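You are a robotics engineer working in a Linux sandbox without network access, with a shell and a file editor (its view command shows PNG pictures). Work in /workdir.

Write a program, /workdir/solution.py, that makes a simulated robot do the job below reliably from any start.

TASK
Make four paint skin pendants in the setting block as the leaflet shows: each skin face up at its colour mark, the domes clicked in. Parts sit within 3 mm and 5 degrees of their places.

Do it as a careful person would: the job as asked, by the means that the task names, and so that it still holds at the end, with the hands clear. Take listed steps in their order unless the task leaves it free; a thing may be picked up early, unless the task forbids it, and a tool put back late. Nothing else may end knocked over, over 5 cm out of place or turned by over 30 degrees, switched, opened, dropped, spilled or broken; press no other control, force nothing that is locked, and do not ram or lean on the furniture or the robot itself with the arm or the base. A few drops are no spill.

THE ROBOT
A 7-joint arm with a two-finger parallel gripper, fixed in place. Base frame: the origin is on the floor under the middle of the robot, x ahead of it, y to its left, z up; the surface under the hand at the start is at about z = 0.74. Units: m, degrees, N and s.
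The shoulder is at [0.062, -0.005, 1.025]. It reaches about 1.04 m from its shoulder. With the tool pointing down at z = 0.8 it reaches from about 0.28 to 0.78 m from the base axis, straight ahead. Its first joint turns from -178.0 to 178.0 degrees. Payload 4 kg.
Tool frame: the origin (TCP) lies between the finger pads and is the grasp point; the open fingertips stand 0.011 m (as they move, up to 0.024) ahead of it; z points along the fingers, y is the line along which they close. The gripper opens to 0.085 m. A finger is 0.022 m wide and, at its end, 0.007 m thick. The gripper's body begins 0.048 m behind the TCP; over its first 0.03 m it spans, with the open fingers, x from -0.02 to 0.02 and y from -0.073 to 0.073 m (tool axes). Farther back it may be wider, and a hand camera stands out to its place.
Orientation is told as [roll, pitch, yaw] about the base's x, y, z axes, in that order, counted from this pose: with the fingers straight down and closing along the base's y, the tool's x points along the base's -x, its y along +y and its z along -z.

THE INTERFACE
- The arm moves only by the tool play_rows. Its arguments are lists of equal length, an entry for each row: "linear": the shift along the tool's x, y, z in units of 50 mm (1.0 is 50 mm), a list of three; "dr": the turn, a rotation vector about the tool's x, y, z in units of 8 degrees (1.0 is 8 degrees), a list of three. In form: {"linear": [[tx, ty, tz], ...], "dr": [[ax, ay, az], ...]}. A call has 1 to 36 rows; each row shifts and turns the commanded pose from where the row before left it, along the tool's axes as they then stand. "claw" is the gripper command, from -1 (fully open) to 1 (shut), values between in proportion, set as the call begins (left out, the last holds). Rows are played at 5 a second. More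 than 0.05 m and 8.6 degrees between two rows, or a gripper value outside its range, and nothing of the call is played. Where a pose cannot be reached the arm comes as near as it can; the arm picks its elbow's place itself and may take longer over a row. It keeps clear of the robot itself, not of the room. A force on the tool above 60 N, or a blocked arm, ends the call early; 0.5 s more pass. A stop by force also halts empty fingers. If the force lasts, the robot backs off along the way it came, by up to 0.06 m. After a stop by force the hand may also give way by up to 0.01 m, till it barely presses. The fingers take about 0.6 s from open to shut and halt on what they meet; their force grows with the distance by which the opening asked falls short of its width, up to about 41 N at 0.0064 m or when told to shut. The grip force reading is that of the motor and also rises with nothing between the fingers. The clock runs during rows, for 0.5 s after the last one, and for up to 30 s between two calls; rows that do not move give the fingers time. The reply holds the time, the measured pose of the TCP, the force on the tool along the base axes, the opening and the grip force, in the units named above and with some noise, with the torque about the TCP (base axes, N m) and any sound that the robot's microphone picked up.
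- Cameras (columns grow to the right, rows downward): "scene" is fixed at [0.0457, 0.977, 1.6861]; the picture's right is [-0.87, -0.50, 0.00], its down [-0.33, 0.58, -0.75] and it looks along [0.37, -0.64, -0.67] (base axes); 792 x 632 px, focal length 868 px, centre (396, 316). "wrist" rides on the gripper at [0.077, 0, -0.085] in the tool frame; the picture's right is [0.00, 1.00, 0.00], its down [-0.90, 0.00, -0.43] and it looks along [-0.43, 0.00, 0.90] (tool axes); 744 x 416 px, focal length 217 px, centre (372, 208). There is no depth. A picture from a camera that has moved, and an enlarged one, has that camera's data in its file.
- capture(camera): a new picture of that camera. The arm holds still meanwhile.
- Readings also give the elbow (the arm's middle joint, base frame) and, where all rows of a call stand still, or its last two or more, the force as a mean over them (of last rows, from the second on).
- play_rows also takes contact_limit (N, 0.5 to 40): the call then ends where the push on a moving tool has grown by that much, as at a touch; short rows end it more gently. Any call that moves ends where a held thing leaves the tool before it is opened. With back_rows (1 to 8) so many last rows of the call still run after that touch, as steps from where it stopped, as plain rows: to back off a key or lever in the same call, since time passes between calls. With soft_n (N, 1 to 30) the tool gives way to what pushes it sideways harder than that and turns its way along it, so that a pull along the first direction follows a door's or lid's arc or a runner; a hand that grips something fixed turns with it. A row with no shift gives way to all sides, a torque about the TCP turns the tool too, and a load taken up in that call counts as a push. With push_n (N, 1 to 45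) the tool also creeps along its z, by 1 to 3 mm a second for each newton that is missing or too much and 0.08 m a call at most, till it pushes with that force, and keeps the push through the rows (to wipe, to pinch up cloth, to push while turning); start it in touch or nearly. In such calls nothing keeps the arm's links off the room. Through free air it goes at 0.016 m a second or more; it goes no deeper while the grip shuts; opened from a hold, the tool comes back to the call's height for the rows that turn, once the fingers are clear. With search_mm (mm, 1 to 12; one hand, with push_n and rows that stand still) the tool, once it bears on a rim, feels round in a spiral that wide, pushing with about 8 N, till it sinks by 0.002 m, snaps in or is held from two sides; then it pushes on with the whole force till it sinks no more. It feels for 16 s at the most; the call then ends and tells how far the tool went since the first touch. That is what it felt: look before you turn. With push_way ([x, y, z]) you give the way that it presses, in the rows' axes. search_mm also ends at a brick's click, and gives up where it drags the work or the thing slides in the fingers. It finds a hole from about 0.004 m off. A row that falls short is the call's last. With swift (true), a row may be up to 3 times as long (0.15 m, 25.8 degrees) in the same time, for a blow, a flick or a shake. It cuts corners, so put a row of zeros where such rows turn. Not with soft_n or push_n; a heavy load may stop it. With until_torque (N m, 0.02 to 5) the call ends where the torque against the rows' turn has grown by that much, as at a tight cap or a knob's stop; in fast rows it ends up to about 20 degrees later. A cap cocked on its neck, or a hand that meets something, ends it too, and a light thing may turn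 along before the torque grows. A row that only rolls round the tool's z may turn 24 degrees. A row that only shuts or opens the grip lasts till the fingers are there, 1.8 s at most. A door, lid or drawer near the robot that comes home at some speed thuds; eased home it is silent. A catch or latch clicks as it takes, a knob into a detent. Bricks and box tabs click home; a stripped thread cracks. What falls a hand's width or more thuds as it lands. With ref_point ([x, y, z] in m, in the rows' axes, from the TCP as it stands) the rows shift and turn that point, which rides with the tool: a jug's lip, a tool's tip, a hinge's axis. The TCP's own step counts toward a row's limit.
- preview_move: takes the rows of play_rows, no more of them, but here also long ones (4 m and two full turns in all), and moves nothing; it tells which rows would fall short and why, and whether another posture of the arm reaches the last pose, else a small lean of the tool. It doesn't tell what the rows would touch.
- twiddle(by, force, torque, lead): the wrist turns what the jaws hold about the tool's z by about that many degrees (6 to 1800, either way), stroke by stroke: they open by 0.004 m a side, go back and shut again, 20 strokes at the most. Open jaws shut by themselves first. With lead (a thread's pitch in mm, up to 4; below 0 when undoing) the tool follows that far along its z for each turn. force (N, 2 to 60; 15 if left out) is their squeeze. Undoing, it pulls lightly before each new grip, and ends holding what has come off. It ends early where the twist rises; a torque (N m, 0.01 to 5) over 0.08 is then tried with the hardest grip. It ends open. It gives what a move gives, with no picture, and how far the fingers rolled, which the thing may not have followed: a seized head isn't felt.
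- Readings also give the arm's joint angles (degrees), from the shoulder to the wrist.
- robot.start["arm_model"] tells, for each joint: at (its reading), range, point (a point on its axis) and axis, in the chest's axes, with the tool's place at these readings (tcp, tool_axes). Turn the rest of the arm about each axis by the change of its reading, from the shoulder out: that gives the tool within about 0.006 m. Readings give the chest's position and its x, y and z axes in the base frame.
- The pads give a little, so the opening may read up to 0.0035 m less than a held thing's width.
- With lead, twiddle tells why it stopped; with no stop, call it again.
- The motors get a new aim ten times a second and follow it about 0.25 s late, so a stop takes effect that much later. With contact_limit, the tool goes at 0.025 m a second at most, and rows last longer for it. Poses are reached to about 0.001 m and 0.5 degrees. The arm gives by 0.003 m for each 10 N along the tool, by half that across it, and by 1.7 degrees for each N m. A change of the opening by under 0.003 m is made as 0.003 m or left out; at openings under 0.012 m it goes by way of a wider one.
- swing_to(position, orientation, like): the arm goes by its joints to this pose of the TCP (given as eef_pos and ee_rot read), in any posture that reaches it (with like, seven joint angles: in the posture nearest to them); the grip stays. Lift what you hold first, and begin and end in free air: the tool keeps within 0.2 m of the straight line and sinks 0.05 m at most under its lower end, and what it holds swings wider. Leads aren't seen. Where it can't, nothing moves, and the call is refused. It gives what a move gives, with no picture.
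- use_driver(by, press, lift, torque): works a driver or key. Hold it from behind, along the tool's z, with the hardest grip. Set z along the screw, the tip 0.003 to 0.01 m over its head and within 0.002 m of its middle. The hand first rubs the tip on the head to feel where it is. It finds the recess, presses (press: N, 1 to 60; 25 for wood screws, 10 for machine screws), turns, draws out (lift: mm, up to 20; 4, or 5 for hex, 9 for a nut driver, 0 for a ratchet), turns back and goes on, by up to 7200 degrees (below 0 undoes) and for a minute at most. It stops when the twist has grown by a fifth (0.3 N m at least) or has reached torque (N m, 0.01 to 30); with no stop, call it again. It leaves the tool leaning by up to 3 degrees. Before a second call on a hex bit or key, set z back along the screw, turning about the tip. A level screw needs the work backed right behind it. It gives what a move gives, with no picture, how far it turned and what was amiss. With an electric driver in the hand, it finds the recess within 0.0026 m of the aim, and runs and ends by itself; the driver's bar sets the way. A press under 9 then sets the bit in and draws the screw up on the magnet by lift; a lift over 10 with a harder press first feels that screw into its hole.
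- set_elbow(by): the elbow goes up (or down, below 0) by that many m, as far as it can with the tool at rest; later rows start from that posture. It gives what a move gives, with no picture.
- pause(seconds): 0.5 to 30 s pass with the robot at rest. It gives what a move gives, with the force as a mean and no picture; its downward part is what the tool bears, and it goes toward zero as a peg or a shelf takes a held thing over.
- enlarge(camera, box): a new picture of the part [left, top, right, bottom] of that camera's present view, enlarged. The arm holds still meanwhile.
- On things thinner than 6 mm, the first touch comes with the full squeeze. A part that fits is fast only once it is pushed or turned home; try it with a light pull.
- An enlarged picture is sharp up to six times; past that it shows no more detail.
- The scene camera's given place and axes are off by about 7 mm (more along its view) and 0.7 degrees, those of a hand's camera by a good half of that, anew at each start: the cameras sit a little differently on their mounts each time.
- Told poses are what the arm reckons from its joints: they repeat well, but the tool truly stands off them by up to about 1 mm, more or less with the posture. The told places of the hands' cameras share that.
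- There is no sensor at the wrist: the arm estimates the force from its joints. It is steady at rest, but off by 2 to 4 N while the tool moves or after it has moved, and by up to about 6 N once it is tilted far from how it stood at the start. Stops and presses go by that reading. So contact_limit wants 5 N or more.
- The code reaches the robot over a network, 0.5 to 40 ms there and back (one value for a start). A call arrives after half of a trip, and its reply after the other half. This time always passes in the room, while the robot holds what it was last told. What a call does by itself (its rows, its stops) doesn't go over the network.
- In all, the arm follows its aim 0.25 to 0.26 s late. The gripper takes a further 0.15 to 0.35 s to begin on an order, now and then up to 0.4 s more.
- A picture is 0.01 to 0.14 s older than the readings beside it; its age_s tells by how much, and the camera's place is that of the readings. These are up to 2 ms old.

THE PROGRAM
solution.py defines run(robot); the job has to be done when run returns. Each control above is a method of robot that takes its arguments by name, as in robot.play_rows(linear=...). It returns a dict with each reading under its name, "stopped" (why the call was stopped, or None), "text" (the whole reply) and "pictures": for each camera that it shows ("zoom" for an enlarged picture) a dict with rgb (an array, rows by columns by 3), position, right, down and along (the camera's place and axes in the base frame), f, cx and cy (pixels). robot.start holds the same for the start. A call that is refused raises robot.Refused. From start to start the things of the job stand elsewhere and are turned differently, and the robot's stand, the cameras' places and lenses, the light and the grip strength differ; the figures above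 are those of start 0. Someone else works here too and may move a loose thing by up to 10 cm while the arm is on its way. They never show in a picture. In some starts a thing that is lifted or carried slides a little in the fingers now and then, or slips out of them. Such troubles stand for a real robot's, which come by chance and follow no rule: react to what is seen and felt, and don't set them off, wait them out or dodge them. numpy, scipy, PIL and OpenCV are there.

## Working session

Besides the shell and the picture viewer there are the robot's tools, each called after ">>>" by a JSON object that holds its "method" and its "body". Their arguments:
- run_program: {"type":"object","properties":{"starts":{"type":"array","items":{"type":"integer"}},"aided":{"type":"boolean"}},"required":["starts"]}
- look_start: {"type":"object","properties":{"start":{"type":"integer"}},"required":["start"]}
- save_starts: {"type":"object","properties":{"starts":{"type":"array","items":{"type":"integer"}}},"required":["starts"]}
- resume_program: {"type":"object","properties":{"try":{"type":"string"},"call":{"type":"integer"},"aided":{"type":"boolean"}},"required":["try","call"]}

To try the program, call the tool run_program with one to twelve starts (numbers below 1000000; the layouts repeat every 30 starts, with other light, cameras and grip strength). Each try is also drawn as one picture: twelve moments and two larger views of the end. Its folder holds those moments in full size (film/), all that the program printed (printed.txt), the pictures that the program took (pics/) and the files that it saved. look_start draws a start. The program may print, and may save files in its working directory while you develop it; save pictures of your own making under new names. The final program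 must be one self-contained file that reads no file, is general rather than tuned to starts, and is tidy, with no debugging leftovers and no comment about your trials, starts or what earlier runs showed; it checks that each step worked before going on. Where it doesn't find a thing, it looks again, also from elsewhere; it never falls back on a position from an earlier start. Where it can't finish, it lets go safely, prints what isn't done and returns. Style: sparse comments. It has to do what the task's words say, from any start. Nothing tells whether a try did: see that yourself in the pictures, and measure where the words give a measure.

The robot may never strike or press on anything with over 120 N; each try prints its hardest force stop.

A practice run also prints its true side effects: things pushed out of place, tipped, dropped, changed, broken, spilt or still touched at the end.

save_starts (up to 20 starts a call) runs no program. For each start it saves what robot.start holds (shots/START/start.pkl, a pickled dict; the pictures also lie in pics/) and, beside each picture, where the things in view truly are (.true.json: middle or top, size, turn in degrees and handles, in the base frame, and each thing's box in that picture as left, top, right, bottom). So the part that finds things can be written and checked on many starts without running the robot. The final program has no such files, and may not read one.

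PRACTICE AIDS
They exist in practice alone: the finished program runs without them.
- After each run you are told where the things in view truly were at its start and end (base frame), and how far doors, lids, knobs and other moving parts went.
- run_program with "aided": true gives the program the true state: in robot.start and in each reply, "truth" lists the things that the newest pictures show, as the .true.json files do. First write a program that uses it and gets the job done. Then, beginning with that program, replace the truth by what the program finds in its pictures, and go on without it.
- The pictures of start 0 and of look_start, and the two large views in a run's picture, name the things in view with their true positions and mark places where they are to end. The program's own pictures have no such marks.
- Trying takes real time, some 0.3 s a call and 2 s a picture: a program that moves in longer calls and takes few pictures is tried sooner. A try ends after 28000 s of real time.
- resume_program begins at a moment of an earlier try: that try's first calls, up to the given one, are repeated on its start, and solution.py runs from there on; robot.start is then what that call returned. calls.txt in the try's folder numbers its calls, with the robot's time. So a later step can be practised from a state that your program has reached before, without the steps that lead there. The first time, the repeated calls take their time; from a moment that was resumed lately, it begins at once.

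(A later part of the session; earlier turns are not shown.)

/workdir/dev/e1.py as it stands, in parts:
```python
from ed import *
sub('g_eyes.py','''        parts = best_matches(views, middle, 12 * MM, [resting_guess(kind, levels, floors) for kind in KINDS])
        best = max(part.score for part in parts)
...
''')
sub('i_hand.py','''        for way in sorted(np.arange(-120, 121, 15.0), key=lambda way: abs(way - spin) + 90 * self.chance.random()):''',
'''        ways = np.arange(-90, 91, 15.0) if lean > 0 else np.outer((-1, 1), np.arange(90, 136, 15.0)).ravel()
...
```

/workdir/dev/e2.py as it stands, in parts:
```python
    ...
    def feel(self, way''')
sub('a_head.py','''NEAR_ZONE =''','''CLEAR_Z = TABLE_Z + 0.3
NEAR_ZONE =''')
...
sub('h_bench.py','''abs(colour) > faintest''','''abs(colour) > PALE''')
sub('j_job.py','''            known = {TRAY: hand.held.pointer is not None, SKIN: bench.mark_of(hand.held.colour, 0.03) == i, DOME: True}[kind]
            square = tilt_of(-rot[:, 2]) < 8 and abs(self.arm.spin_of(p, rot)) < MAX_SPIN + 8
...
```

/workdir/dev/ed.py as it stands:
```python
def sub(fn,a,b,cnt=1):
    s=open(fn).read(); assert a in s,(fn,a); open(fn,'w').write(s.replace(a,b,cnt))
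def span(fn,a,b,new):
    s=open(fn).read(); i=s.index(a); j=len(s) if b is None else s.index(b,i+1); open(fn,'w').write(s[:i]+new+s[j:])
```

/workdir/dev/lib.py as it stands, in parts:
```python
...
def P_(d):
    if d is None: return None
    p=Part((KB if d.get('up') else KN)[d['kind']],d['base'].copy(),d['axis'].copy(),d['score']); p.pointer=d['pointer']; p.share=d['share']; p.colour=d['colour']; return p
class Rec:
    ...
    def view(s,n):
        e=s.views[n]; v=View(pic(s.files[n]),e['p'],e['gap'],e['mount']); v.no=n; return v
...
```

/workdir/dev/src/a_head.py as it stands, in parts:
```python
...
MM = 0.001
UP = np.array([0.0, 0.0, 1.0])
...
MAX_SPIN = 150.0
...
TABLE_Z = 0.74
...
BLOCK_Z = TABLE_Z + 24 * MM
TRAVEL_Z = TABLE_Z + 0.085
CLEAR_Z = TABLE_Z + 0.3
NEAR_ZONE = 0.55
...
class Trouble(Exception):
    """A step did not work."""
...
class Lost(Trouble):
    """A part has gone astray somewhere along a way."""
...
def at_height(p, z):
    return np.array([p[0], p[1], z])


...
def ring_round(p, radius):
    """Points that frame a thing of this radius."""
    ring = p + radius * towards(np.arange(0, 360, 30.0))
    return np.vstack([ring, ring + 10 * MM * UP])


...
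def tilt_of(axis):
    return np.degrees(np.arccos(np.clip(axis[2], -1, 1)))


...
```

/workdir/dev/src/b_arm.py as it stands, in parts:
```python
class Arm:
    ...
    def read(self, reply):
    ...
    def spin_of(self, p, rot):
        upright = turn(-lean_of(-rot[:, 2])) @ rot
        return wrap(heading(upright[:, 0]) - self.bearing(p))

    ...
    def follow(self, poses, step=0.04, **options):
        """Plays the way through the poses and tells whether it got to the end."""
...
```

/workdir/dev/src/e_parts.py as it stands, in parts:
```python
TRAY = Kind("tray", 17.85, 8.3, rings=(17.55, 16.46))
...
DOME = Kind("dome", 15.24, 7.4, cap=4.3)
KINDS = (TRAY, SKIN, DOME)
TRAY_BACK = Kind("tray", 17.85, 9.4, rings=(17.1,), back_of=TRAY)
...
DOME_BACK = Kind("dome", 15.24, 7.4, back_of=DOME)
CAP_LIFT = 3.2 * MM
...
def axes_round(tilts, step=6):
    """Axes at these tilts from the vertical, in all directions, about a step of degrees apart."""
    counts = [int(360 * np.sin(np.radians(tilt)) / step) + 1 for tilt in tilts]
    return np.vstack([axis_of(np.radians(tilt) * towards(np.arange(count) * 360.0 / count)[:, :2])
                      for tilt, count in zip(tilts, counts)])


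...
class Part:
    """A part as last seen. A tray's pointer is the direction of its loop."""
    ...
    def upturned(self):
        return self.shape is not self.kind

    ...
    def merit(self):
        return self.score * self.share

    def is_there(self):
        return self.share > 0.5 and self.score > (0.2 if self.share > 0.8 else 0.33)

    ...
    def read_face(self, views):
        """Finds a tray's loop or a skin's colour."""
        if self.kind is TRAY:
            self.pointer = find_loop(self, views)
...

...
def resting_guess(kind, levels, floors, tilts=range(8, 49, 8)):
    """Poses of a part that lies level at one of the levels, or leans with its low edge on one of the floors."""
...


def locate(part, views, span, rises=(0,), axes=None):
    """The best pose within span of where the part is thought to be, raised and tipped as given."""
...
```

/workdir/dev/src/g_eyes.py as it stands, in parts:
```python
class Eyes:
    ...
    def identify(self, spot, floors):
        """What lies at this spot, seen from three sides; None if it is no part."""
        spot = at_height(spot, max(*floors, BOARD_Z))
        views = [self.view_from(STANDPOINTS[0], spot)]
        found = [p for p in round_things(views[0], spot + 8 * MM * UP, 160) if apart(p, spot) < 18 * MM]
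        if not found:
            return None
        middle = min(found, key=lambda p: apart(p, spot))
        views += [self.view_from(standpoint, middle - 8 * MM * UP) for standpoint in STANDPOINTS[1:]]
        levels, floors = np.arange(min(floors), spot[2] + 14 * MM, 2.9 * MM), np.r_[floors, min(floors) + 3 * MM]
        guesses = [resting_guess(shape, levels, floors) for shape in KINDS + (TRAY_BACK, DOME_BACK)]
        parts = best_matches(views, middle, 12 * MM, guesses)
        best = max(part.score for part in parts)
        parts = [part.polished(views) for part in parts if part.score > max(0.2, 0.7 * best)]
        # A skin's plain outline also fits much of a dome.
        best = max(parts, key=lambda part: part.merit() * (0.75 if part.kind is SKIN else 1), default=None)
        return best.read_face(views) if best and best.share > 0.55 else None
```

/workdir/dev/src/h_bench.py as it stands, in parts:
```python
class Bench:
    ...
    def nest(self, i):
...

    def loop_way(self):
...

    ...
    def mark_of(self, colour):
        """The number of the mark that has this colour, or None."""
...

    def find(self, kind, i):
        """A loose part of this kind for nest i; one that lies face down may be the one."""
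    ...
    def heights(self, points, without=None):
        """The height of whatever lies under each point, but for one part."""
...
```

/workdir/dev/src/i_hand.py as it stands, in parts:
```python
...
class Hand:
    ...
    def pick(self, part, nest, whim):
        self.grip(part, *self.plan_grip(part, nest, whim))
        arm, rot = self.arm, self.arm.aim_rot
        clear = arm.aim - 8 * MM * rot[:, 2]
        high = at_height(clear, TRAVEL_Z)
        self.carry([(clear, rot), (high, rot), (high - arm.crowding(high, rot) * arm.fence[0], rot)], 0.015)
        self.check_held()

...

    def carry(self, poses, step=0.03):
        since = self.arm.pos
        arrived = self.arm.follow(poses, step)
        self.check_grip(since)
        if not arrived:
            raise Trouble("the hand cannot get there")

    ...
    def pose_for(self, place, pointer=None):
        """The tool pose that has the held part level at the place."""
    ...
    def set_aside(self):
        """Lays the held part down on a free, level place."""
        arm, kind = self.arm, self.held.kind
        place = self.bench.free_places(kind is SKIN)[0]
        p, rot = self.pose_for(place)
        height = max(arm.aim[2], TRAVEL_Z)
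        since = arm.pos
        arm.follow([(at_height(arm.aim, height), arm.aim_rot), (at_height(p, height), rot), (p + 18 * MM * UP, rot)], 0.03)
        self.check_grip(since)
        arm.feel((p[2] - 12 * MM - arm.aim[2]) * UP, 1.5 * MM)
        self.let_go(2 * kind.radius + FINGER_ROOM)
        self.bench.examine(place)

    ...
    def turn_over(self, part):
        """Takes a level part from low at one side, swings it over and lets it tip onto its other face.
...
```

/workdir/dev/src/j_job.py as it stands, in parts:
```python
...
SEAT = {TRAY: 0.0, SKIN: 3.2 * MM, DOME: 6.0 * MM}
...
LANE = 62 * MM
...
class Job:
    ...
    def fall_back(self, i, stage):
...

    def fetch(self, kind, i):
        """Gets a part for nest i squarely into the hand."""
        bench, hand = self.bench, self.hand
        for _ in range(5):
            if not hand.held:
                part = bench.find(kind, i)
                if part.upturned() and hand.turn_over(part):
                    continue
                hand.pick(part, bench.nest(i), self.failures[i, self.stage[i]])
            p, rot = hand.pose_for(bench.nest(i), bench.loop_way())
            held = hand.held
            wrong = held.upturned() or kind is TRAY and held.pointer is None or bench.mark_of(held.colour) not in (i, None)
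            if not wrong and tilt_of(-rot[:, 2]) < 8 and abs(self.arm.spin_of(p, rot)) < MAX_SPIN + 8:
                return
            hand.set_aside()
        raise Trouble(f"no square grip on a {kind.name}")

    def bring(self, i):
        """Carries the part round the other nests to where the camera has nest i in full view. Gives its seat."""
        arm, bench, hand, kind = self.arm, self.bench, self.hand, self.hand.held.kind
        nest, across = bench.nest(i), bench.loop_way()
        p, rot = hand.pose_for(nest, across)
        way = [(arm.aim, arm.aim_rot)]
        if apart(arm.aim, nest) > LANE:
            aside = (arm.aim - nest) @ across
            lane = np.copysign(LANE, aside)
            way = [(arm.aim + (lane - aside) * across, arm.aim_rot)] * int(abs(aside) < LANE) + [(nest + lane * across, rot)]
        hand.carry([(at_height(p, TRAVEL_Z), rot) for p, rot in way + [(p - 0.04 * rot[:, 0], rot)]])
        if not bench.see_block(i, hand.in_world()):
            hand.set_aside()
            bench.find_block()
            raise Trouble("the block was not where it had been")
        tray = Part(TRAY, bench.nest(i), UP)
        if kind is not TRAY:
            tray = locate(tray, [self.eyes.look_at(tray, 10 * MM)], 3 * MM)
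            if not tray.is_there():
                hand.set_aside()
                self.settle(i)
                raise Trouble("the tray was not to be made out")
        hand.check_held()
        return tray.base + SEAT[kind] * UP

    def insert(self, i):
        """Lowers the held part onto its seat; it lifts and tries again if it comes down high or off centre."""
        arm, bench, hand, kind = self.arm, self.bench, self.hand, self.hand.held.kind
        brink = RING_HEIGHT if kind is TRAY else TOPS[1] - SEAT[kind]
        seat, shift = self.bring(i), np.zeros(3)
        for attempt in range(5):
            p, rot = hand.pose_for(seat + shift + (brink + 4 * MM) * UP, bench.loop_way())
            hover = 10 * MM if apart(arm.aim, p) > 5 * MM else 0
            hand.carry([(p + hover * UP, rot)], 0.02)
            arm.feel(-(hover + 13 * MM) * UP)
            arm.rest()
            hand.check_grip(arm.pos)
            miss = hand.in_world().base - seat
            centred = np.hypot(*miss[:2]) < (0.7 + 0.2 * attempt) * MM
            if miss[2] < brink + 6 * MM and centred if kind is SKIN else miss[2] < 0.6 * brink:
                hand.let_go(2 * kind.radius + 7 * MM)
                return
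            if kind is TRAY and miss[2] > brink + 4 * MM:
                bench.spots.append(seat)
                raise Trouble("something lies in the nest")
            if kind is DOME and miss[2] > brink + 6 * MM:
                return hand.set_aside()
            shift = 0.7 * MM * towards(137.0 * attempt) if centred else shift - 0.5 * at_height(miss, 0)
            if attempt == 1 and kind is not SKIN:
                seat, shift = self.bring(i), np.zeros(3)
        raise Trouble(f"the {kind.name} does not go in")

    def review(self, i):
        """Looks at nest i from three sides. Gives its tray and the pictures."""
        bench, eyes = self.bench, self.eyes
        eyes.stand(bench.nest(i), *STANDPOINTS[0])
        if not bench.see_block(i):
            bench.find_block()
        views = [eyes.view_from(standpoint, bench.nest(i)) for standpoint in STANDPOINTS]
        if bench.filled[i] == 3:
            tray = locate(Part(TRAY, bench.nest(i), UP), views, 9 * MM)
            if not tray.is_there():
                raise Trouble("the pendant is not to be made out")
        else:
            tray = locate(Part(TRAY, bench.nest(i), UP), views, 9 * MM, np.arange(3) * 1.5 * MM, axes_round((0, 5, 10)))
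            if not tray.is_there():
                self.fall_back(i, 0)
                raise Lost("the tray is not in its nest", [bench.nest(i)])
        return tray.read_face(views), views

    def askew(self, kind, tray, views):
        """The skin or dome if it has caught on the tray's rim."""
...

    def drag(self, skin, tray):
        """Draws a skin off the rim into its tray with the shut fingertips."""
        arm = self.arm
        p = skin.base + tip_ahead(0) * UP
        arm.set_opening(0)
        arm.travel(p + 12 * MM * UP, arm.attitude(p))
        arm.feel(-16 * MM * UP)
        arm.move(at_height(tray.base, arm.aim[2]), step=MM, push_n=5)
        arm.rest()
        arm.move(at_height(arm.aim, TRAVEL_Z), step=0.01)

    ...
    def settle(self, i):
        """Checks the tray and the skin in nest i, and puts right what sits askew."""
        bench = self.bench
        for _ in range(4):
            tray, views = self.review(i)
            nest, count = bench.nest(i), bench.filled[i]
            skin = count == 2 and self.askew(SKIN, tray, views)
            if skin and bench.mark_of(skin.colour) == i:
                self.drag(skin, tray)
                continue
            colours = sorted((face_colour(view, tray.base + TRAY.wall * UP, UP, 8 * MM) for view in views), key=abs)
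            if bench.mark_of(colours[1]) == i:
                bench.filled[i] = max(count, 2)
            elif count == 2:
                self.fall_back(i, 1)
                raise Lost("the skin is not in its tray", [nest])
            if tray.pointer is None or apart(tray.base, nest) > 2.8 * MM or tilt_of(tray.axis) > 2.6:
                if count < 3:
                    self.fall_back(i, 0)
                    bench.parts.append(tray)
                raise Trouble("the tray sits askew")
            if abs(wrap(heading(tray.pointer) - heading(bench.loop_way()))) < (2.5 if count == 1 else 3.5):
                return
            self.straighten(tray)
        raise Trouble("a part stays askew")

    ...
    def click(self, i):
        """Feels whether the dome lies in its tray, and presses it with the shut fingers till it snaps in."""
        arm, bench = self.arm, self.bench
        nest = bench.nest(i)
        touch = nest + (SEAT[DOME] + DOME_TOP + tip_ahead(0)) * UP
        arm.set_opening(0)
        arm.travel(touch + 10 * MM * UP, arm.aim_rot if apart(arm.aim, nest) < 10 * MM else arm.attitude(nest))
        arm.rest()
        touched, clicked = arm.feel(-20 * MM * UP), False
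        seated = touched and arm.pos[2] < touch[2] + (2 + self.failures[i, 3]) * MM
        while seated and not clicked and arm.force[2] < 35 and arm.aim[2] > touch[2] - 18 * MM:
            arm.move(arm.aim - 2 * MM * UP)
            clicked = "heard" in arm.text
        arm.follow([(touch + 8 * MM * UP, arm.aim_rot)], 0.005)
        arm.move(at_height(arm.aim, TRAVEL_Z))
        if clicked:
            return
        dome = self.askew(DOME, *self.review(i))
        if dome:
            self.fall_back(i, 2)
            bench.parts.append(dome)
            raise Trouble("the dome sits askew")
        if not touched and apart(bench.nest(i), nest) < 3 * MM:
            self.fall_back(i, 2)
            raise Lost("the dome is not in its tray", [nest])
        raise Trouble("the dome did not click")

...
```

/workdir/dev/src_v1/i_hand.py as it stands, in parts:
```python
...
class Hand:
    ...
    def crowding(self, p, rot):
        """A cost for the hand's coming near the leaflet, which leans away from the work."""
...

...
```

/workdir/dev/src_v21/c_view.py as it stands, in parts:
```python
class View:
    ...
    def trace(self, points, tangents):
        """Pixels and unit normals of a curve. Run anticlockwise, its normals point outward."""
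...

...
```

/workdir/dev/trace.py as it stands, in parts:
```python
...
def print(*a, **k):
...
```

View /workdir/dev/m1.png

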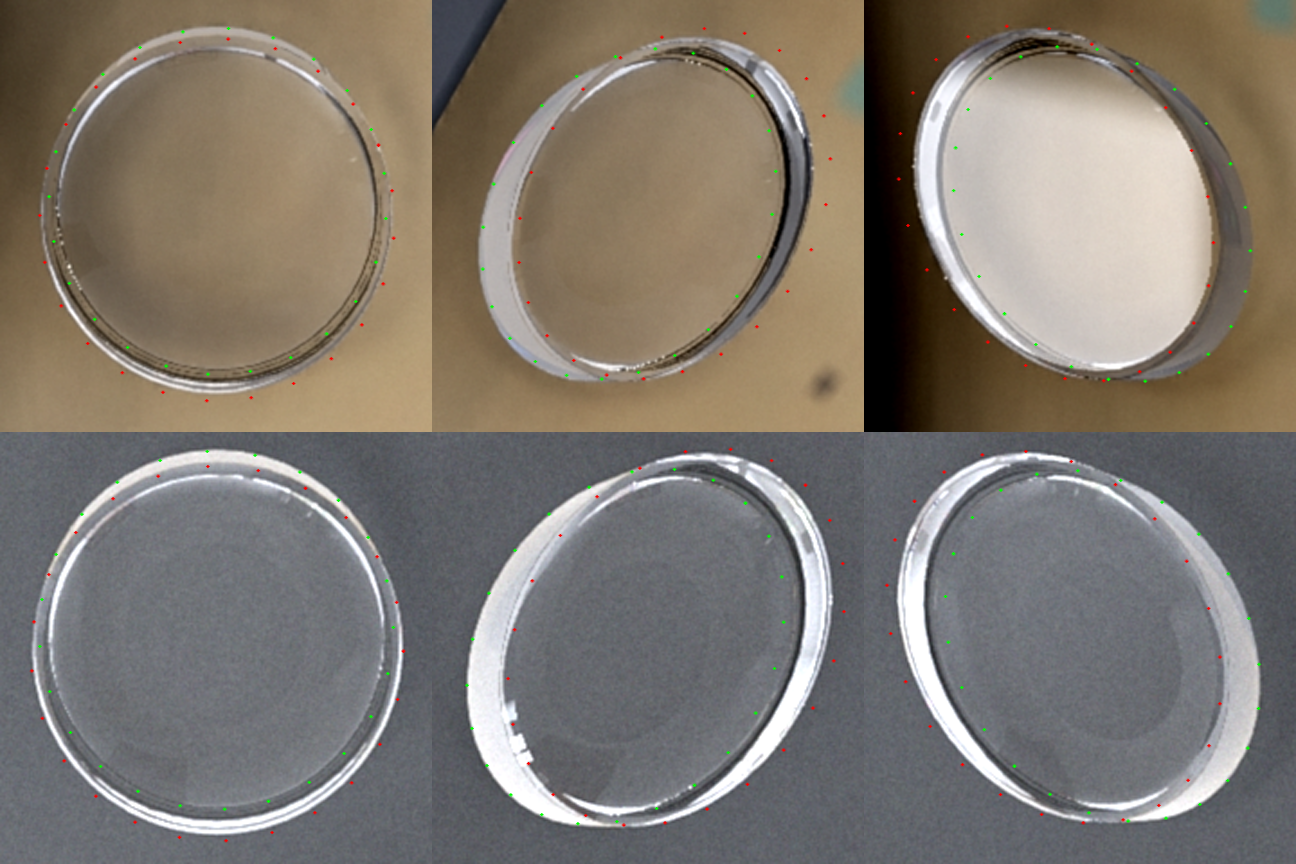

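```bash
cd /workdir/dev; cat > t9.py <<'E'
import glob,re,sys,numpy as np
for pat in sys.argv[1:]:
  for run in sorted(glob.glob('/workdir/runs/'+pat+'*')):
    L=open(run+'/trace.txt').read().split('\n')
    for k,l in enumerate(L):
        if 'slipped from' in l:
            kind=l.split(': a ')[1].split()[0]
            m=re.search(r'\[ *([-\d.]+) +([-\d.]+) +([-\d.]+) *\]',L[k-1]) if 'left the tool' in L[k-1] else None
            ids=[]
            for x in L[k+1:]:
                if 'look_for' in x: break
                if 'identify' in x and '-> '+kind in x: ids.append(x)
            p=np.array([float(g) for g in m.groups()]) if m else None
            s=''
            if ids:
                q=np.array([float(g) for g in re.search(r'-> \S+ \[ *([-\d.]+) +([-\d.]+) +([-\d.]+) *\]',ids[0]).groups()])
                s='went %s  %s'%(None if p is None else round(float(np.hypot(*(q-p)[:2]))),ids[0].split('-> ')[1][:60])
            print(run[-11:],l.split()[1],kind,p,s)
E
python t9.py 019 020 025 027
```

```text
019_start63 #322 tray [596.6 545.9 826. ] went 10  tray [604.3 551.6 747.3] tilt 15.6 sc 0.77 sh 0.91 ptr 76.3
019_start66 #169 tray [617.  393.1 825.9] went 2  tray [614.7 393.8 749.1] tilt 0.3 sc 0.78 sh 0.95 ptr 51.5
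019_start66 #495 dome [ 613.  -102.1  826.1] went 33  dome [638.8 -82.1 745.3] tilt 22.6 sc 0.63 sh 0.96 
019_start66 #645 dome [585.8 -44.4 825.1] went 49  dome [580.9 -93.2 749.1] tilt 0.2 sc 0.78 sh 0.99 
020_start68 #503 dome [534.   75.5 825.7] 
020_start72 #298 tray [633.7 451.6 826.1] went 20  tray [652.4 459.2 748.5] tilt 0.1 sc 0.78 sh 0.91 ptr -53.6
020_start73 #204 tray [616.  457.3 826. ] went 2  tray [617.6 458.4 749. ] tilt 0.4 sc 0.76 sh 0.91 ptr -66.9
025_start68 #175 tray [486.6 370.7 786.8] went 1  tray [486.5 372.  740.1] tilt 0.1 sc 0.81 sh 0.98 ptr 13.2
025_start68 #568 dome [608.7  13.8 825.5] went 43  dome-back [626.4 -25.8 749.3] tilt 0.3 sc 0.74 sh 0.99 
025_start68 #705 dome [583.   87.2 825.8] went 27  dome-back [562.8 105.7 739.7] tilt 0.5 sc 0.39 sh 0.94 
025_start83 #435 skin None went None  skin [598.9 158.5 739.3] tilt 0.1 sc 0.75 sh 0.96 hue 55 0.0
025_start83 #474 skin [598.6 158.4 816.2] went 1  skin [599.9 159.  739.3] tilt 0.1 sc 0.75 sh 0.90 hue 55 0.0
025_start83 #551 skin [676.3  16.6 823.6] went 48  skin [655.2  60.1 739.3] tilt 0.0 sc 0.70 sh 0.86 hue 56 0.0
025_start86 #744 dome [ 276.2 -630.   825.6] went 45  dome-back [ 233.9 -646.7  748.6] tilt 0.2 sc 0.80 sh 1.00 
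025_start86 #768 dome [ 294.9 -622.9  825.7] went 64  dome [ 237.6 -650.6  751.7] tilt 0.5 sc 0.75 sh 0.95 
027_start85 #337 tray [549.  502.7 826.3] went 53  tray [582.7 543.9 748.8] tilt 0.2 sc 0.74 sh 0.91 ptr 51.0
027_start86 #214 tray [ 482.7 -398.8  824.5] went 12  tray [ 486.  -387.7  739.5] tilt 0.4 sc 0.80 sh 0.96 ptr -61
027_start90 #176 tray [588.3 334.5 825.6] went 12  tray [577.2 340.1 748.7] tilt 0.8 sc 0.79 sh 0.92 ptr -17.6
027_start90 #578 dome [637.9 135.2 824.3] went 37  dome-back [627.5 100.1 739.5] tilt 0.7 sc 0.49 sh 0.88 
027_start90 #659 dome [590.4 177.3 824.8] went 18  dome-back [574.9 169.  738.9] tilt 6.1 sc 0.64 sh 0.66 
027_start90 #995 dome [559.6  -0.9 825.2] 
027_start92 #202 tray [597.3 454.3 825.6] went 3  tray [600.5 455.2 748.5] tilt 0.2 sc 0.79 sh 0.93 ptr 119.8
027_start92 #587 dome [561.2  68.5 825.1] went 60  dome-back [600.2 114.7 739.7] tilt 0.2 sc 0.58 sh 0.95 
```

```bash
cd /workdir/dev; cat > t10.py <<'E'
from lib import *
from multiprocessing import Pool
cv2.setNumThreads(1)
def do(run):
    R=Rec(run); L=open(run+'/trace.txt').read().split('\n'); out=[]
    steps=[(int(l.split()[1][1:]),int(l.split('=========== ')[1][0]),eval(l.split('=========== ')[1][2:])) for l in L if 'take_step' in l]
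    k=0
    for e in R.rec:
        if e['who']!='review': continue
        n=e['views'][-1]; st=[s for s in steps if s[0]>=n][0]; stage=st[2][st[1]]
        if stage==1 or (stage==2 and st[1]>0): continue
        if stage==3:
            k+=1
            if k>3: continue
        t=P_(e['result']); views=[R.view(n) for n in e['views']]
        a=locate(Part(DOME,t.base+5.6*MM*UP,UP),views,2*MM); b=locate(Part(DOME_BACK,t.base+8.6*MM*UP,UP),views,2*MM)
        out.append((run[-7:],n,stage,a.score,a.share,b.score,b.share))
    return out
with Pool(2) as P: res=sum(P.map(do,sorted(glob.glob('/workdir/runs/027*')),1),[])
for st in (2,3,5):
    A=np.array([r[3:] for r in res if r[2]==st]); print(st,len(A)); print(np.c_[np.percentile(A,[0,10,50,90,100],axis=0),np.percentile(A[:,2]*A[:,3]/A[:,0]/A[:,1],[0,10,50,90,100])])
E
time python t10.py
```

```text
2 12
[[0.58 0.47 0.49 0.44 0.73]
 [0.59 0.53 0.5  0.46 0.75]
 [0.61 0.57 0.53 0.51 0.78]
 [0.64 0.62 0.56 0.57 0.85]
 [0.64 0.64 0.56 0.6  0.87]]
3 3
[[0.71 0.69 0.67 0.84 1.08]
 [0.71 0.7  0.67 0.84 1.09]
 [0.72 0.71 0.68 0.86 1.13]
 [0.72 0.75 0.7  0.88 1.2 ]
 [0.72 0.76 0.7  0.88 1.21]]
5 46
[[0.65 0.68 0.58 0.49 0.55]
 [0.67 0.75 0.6  0.53 0.6 ]
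 [0.7  0.83 0.64 0.57 0.65]
 [0.73 0.86 0.68 0.64 0.72]
 [0.74 0.89 0.71 0.66 0.76]]
real	0m34.644s
user	1m6.430s
sys	0m0.425s
```

```bash
cd /workdir/dev; cp -r src src_v22; cd src; cat > ../e3.py <<'E'
from ed import *
sub('g_eyes.py','''        levels, floors = np.arange(min(floors), spot[2] + 14 * MM, 2.9 * MM), np.r_[floors, min(floors) + 3 * MM]
        guesses = [resting_guess(shape, levels, floors) for shape in KINDS + (TRAY_BACK, DOME_BACK)]
''','''        levels = np.arange(min(floors), spot[2] + 14 * MM, 2.9 * MM)
        guesses = [resting_guess(shape, levels, np.r_[floors, min(floors) + 3 * MM]) for shape in KINDS + (TRAY_BACK,)]
        guesses.append((DOME_BACK, floors + CAP_LIFT, np.tile(UP, (len(floors), 1))))
''')
sub('i_hand.py','''        clear = arm.aim - 8 * MM * rot[:, 2]
        high = at_height(clear, TRAVEL_Z)
        self.carry([(clear, rot), (high, rot), (high - arm.crowding(high, rot) * arm.fence[0], rot)], 0.015)
''','''        clear = arm.aim - 8 * MM * rot[:, 2]
        away = clear - arm.crowding(at_height(clear, LOW_Z), rot) * arm.fence[0]
        self.carry([(clear, rot)] + self.skim([(clear, rot), (away, rot)]), 0.015)
''')
sub('i_hand.py','''    def carry(self, poses''','''    def skim(self, way):
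        """Poses along the way, each leg just high enough to clear what lies under it: a part that slips falls little."""
        poses = []
        for (a, a_rot), (b, b_rot) in zip(way, way[1:]):
            under = self.bench.heights(np.linspace(a, b, 40)[:, None] + ring_round(np.zeros(3), 27 * MM)).max()
            lean = max(np.hypot(*rot[:2, 2]) for rot in (a_rot, b_rot))
            z = max(under + 36 * MM, LOW_Z) + 18 * MM * lean
            poses += [(at_height(a, z), a_rot)] * 2 + [(at_height(b, z), b_rot)]
        return poses

    def carry(self, poses''')
sub('a_head.py','''TRAVEL_Z = TABLE_Z + 0.085
''','''LOW_Z = TABLE_Z + 0.062
TRAVEL_Z = TABLE_Z + 0.085
''')
sub('i_hand.py','''        height = max(arm.aim[2], TRAVEL_Z)
        since = arm.pos
        arm.follow([(at_height(arm.aim, height), arm.aim_rot), (at_height(p, height), rot), (p + 18 * MM * UP, rot)], 0.03)
''','''        since = arm.pos
        arm.follow(self.skim([(arm.aim, arm.aim_rot), (p, rot)]) + [(p + 18 * MM * UP, rot)], 0.03)
''')
sub('j_job.py','''            way = [(arm.aim + (lane - aside) * across, arm.aim_rot)] * int(abs(aside) < LANE) + [(nest + lane * across, rot)]
        hand.carry([(at_height(p, TRAVEL_Z), rot) for p, rot in way + [(p - 0.04 * rot[:, 0], rot)]])
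''','''            if abs(aside) < LANE:
                way.append((arm.aim + (lane - aside) * across, arm.aim_rot))
            way.append((nest + lane * across, rot))
        hand.carry(hand.skim(way + [(p - 0.04 * rot[:, 0], rot)]))
''')
sub('j_job.py','''        for _ in range(5):
            if not hand.held:
                part = bench.find(kind, i)
                if part.upturned() and hand.turn_over(part):
                    continue
                hand.pick(part, bench.nest(i), self.failures[i, self.stage[i]])
            p, rot = hand.pose_for(bench.nest(i), bench.loop_way())
            held = hand.held
            wrong = held.upturned() or kind is TRAY and held.pointer is None or bench.mark_of(held.colour) not in (i, None)
            if not wrong and tilt_of(-rot[:, 2]) < 8 and abs(self.arm.spin_of(p, rot)) < MAX_SPIN + 8:
                return
''','''        for attempt in range(5):
            part = bench.find(kind, i)
            if part.upturned() and hand.turn_over(part):
                continue
            hand.pick(part, bench.nest(i), self.failures[i, self.stage[i]])
            p, rot = hand.pose_for(bench.nest(i), bench.loop_way())
            face_up = not part.upturned() and (part.share > 0.8 or attempt > 0)
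            known = hand.held.pointer is not None if kind is TRAY else bench.mark_of(hand.held.colour) in (i, None)
            if face_up and known and tilt_of(-rot[:, 2]) < 8 and abs(self.arm.spin_of(p, rot)) < MAX_SPIN + 8:
                return
''')
sub('j_job.py','''        """Gets a part for nest i squarely into the hand."""''','''        """Gets a part for nest i squarely into the hand. One that is held amiss, or was not
        seen clearly, is first laid on a level place."""''')
sub('j_job.py','''    def drag(self''','''    def upside_down(self, tray, views):
        """The dome if it stands on its cap in the tray."""
        seat = tray.base + SEAT[DOME] * UP
        front = locate(Part(DOME, seat, UP), views, 2 * MM)
        back = locate(Part(DOME_BACK, seat + (CAP_LIFT - 0.5 * MM) * UP, UP), views, 2 * MM)
        return back if back.merit() > 0.97 * front.merit() and back.share > 0.7 else None

    def drag(self''')
sub('j_job.py','''        dome = self.askew(DOME, *self.review(i))
''','''        tray, views = self.review(i)
        dome = self.upside_down(tray, views) or self.askew(DOME, tray, views)
''')
E
PYTHONPATH=.. python ../e3.py; cd ..; awk -v A=225 -v B=275 '{n=substr($2,2)+0; if(n>=A&&n<=B) print}' ../runs/027_start85/trace.txt | grep -v "  check_held" | cut -c1-170; echo;  awk -v A=325 -v B=385 '{n=substr($2,2)+0; if(n>=A&&n<=B) print}' ../runs/027_start97/trace.txt | grep -v "  check_held" | cut -c1-170; echo; awk -v A=585 -v B=640 '{n=substr($2,2)+0; if(n>=A&&n<=B) print}' ../runs/027_start92/trace.txt | grep -v "  check_held" | cut -c1-170
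```

```text
 266.9 #225    ! stopped in row 8:   [537.8 275.8 793.5] [-1.3, 0.0, 1.9] 0.0345
 270.2 #229 see_block True nest 1 [536.5 279.9 763.7] yaw -66.2
 270.2 #230 check_held base [ 5.6  0.1 27.6] axis [-0.2  0.1] gap 34.5 ptr 27.8
 270.2 #230 bring seat [536.5 279.9 763.7]
 272.8 #231    ! stopped in row 7: the held thing left the tool; the commanded pose is now the measured one  [533.2 274.6 808.3] [-1.4, 1.0, 0.9] 0.03
 276.5 #235 see_block True nest 1 [536.1 279.8 764.1] yaw -66.2
 284.4 #244   review tray [538.3 270.7 766.8] tilt 0.4 sc 0.75 sh 0.86  d [ 2.2 -9.1  2.8] dt 0.4
 284.4 #244 review loop 173.8
 284.4 #244 >>> Pendant 2, tray: the tray sits askew.
 284.4 #244 take_step =========== 1 [1, 0, 0, 0]
 284.4 #244 plan_grip tray lean 0 slant 0 spin 136 h 4.2
 291.4 #248   grip tray [539.  270.9 766.9] tilt 0.3 sc 0.77 sh 0.90 ptr -162.4 d [0.7 0.2 0.1] dt 0.1
 298.4 #254 check_held base [ 1.1 -0.  27.3] axis [ 0.3 -0.1] gap 35.6 ptr -32.5
 304.8 #257 see_block True nest 1 [536.2 280.2 764. ] yaw -66.2
 304.8 #258 check_held base [ 1.2  0.  27.4] axis [ 0.4 -0.1] gap 35.6 ptr -32.6
 304.8 #258 bring seat [536.2 280.2 764. ]
 310.4 #260    ! stopped in row 19:  [535.2 279.9 791.5] [-1.2, 1.0, 3.5] 0.0356
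 311.4 #261 let_go at [536.6 279.8 764.2] spin -39 lean 0.4
 318.4 #267 see_block True nest 1 [536.3 279.8 764. ] yaw -66.2

 387.9 #325   grip tray [582.5 389.2 748.6] tilt 0.2 sc 0.81 sh 1.00 ptr -65.8 d [-0.   0.5 -0.1] dt 0.2
 394.6 #331 check_held base [-0.3 -0.  27.3] axis [-0.5 -0.1] gap 35.2 ptr 5.8
 399.2 #334 see_block True nest 3 [564.4   3.8 763.5] yaw -103.9
 399.2 #335 check_held base [-0.3 -0.  27.4] axis [-0.6 -0.1] gap 35.2 ptr 5.9
 399.2 #335 bring seat [564.4   3.8 763.5]
 405.3 #337    ! stopped in row 21:  [564.7   3.8 790.8] [-0.9, 2.0, -0.9] 0.0352
 406.3 #338 let_go at [564.2   4.  763.4] spin -9 lean 0.5
 412.2 #344 see_block True nest 3 [564.4   3.8 763.6] yaw -104.0
 418.4 #353   review tray [564.7   3.6 764.7] tilt 3.4 sc 0.79 sh 0.72  d [ 0.3 -0.3  1.1] dt 3.4
 418.4 #353 review loop 0.9
 418.4 #353 >>> Pendant 4, tray: the tray sits askew.
 418.4 #353 take_step =========== 3 [1, 1, 1, 0]
 418.4 #353 plan_grip tray lean 3 slant 0 spin -31 h 4.2
 423.1 #357   grip tray [565.1   3.8 764.5] tilt 3.2 sc 0.80 sh 0.76 ptr -13.1 d [ 0.3  0.2 -0.2] dt 0.3
 429.6 #363 check_held base [-0.  -0.  27.1] axis [0.9 0.1] gap 34.4 ptr -15.2
 432.1 #366 see_block True nest 3 [564.6   3.9 763.7] yaw -103.9
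 432.1 #367 check_held base [ 0.1  0.  27.1] axis [ 1.4 -0.1] gap 34.4 ptr -15.6
 432.1 #367 bring seat [564.6   3.9 763.7]
 438.2 #369    ! stopped in row 20:  [564.2   4.8 791.7] [-1.8, 1.4, -1.0] 0.0344
 439.2 #370 let_go at [565.    4.4 764.7] spin -31 lean 1.5
 445.4 #376 see_block True nest 3 [564.2   3.7 763.7] yaw -104.0
 451.7 #385   review tray [564.1   4.6 764. ] tilt 0.3 sc 0.78 sh 0.96  d [-0.1  0.9  0.3] dt 0.3
 451.7 #385 review loop -0.0
 451.7 #385 take_step =========== 3 [1, 1, 1, 1]
 451.7 #385 plan_grip skin lean 0 slant 0 spin 2 h -2.0

 740.1 #586 check_held base [ 0.3 -0.  27.4] axis [-0.1 -0.2] gap 30.4 
 742.6 #587    ! stopped in row 9: the held thing left the tool; the commanded pose is now the measured one  [561.2  68.5 825.1] [-0.5, -1.1, 0.1] 0.0267
 742.6 #587 >>> Pendant 3, dome: a dome slipped from the fingers.
 756.1 #600 identify [596.7 111.8] -> dome-back [600.2 114.7 739.7] tilt 0.2 sc 0.58 sh 0.95 
 756.1 #600 look_for 2 parts 0 spots
 756.1 #600 take_step =========== 2 [4, 4, 2, 2]
 756.1 #600 plan_grip dome lean 0 slant 0 spin 10 h 3.4
 761.7 #604   grip dome [600.7 114.8 740. ] tilt 0.2 sc 0.38 sh 0.50  d [0.5 0.1 0.3] dt 0.2
 761.7 #604 >>> Pendant 3, dome: a dome is no longer where it was.
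 775.6 #617 identify [599.7 115.3] -> dome [600.3 114.7 739.7] tilt 0.4 sc 0.57 sh 0.92 
 775.6 #617 look_for 2 parts 0 spots
 775.6 #617 take_step =========== 2 [4, 4, 2, 2]
 775.6 #617 plan_grip dome lean 0 slant 0 spin 2 h 3.4
 782.1 #621   grip dome [600.5 114.6 739.6] tilt 0.1 sc 0.38 sh 0.52  d [ 0.1 -0.1 -0. ] dt 0.1
 789.1 #627 check_held base [ 5.  -0.  27.1] axis [-0.1  0. ] gap 30.4 
 792.1 #630 see_block True nest 2 [619.9 224.1 763.6] yaw 108.6
 792.1 #631   bring tray [619.7 224.2 763.4] tilt 0.2 sc 0.76 sh 0.88  d [-0.3  0.1 -0.2] dt 0.2
 792.1 #632 check_held base [ 5.  -0.  27.1] axis [-0.1 -0. ] gap 30.4 
 792.1 #632 bring seat [619.7 224.2 769.4]
 799.1 #634    ! stopped in row 24:  [615.8 222.8 797. ] [-0.5, 0.4, -0.1] 0.0304
 800.1 #635 let_go at [620.6 224.4 769.8] spin -4 lean 0.1
 802.6 #637 take_step =========== 2 [4, 4, 3, 2]
```

```bash
cd /workdir/dev/src; cat > ../e4.py <<'E'
from ed import *
span('j_job.py','''        if bench.filled[i] == 3:
            tray = locate''','''        return tray.read_face(views), views''','''        seated = Part(TRAY, bench.nest(i), UP)
        tray = locate(seated, views, 9 * MM)
        if bench.filled[i] < 3:
            tipped = locate(seated, views, 9 * MM, np.arange(3) * 1.5 * MM, axes_round((0, 5, 10)))
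            tray = tipped if tipped.merit() > tray.merit() else tray
            if not tray.is_there():
                self.fall_back(i, 0)
                raise Lost("the tray is not in its nest", [bench.nest(i)])
        if not tray.is_there():
            raise Trouble("the pendant is not to be made out")
''')
E
PYTHONPATH=.. python ../e4.py; cd ..; ./build.sh trace.py
```

```text
1709 /workdir/solution.py
```

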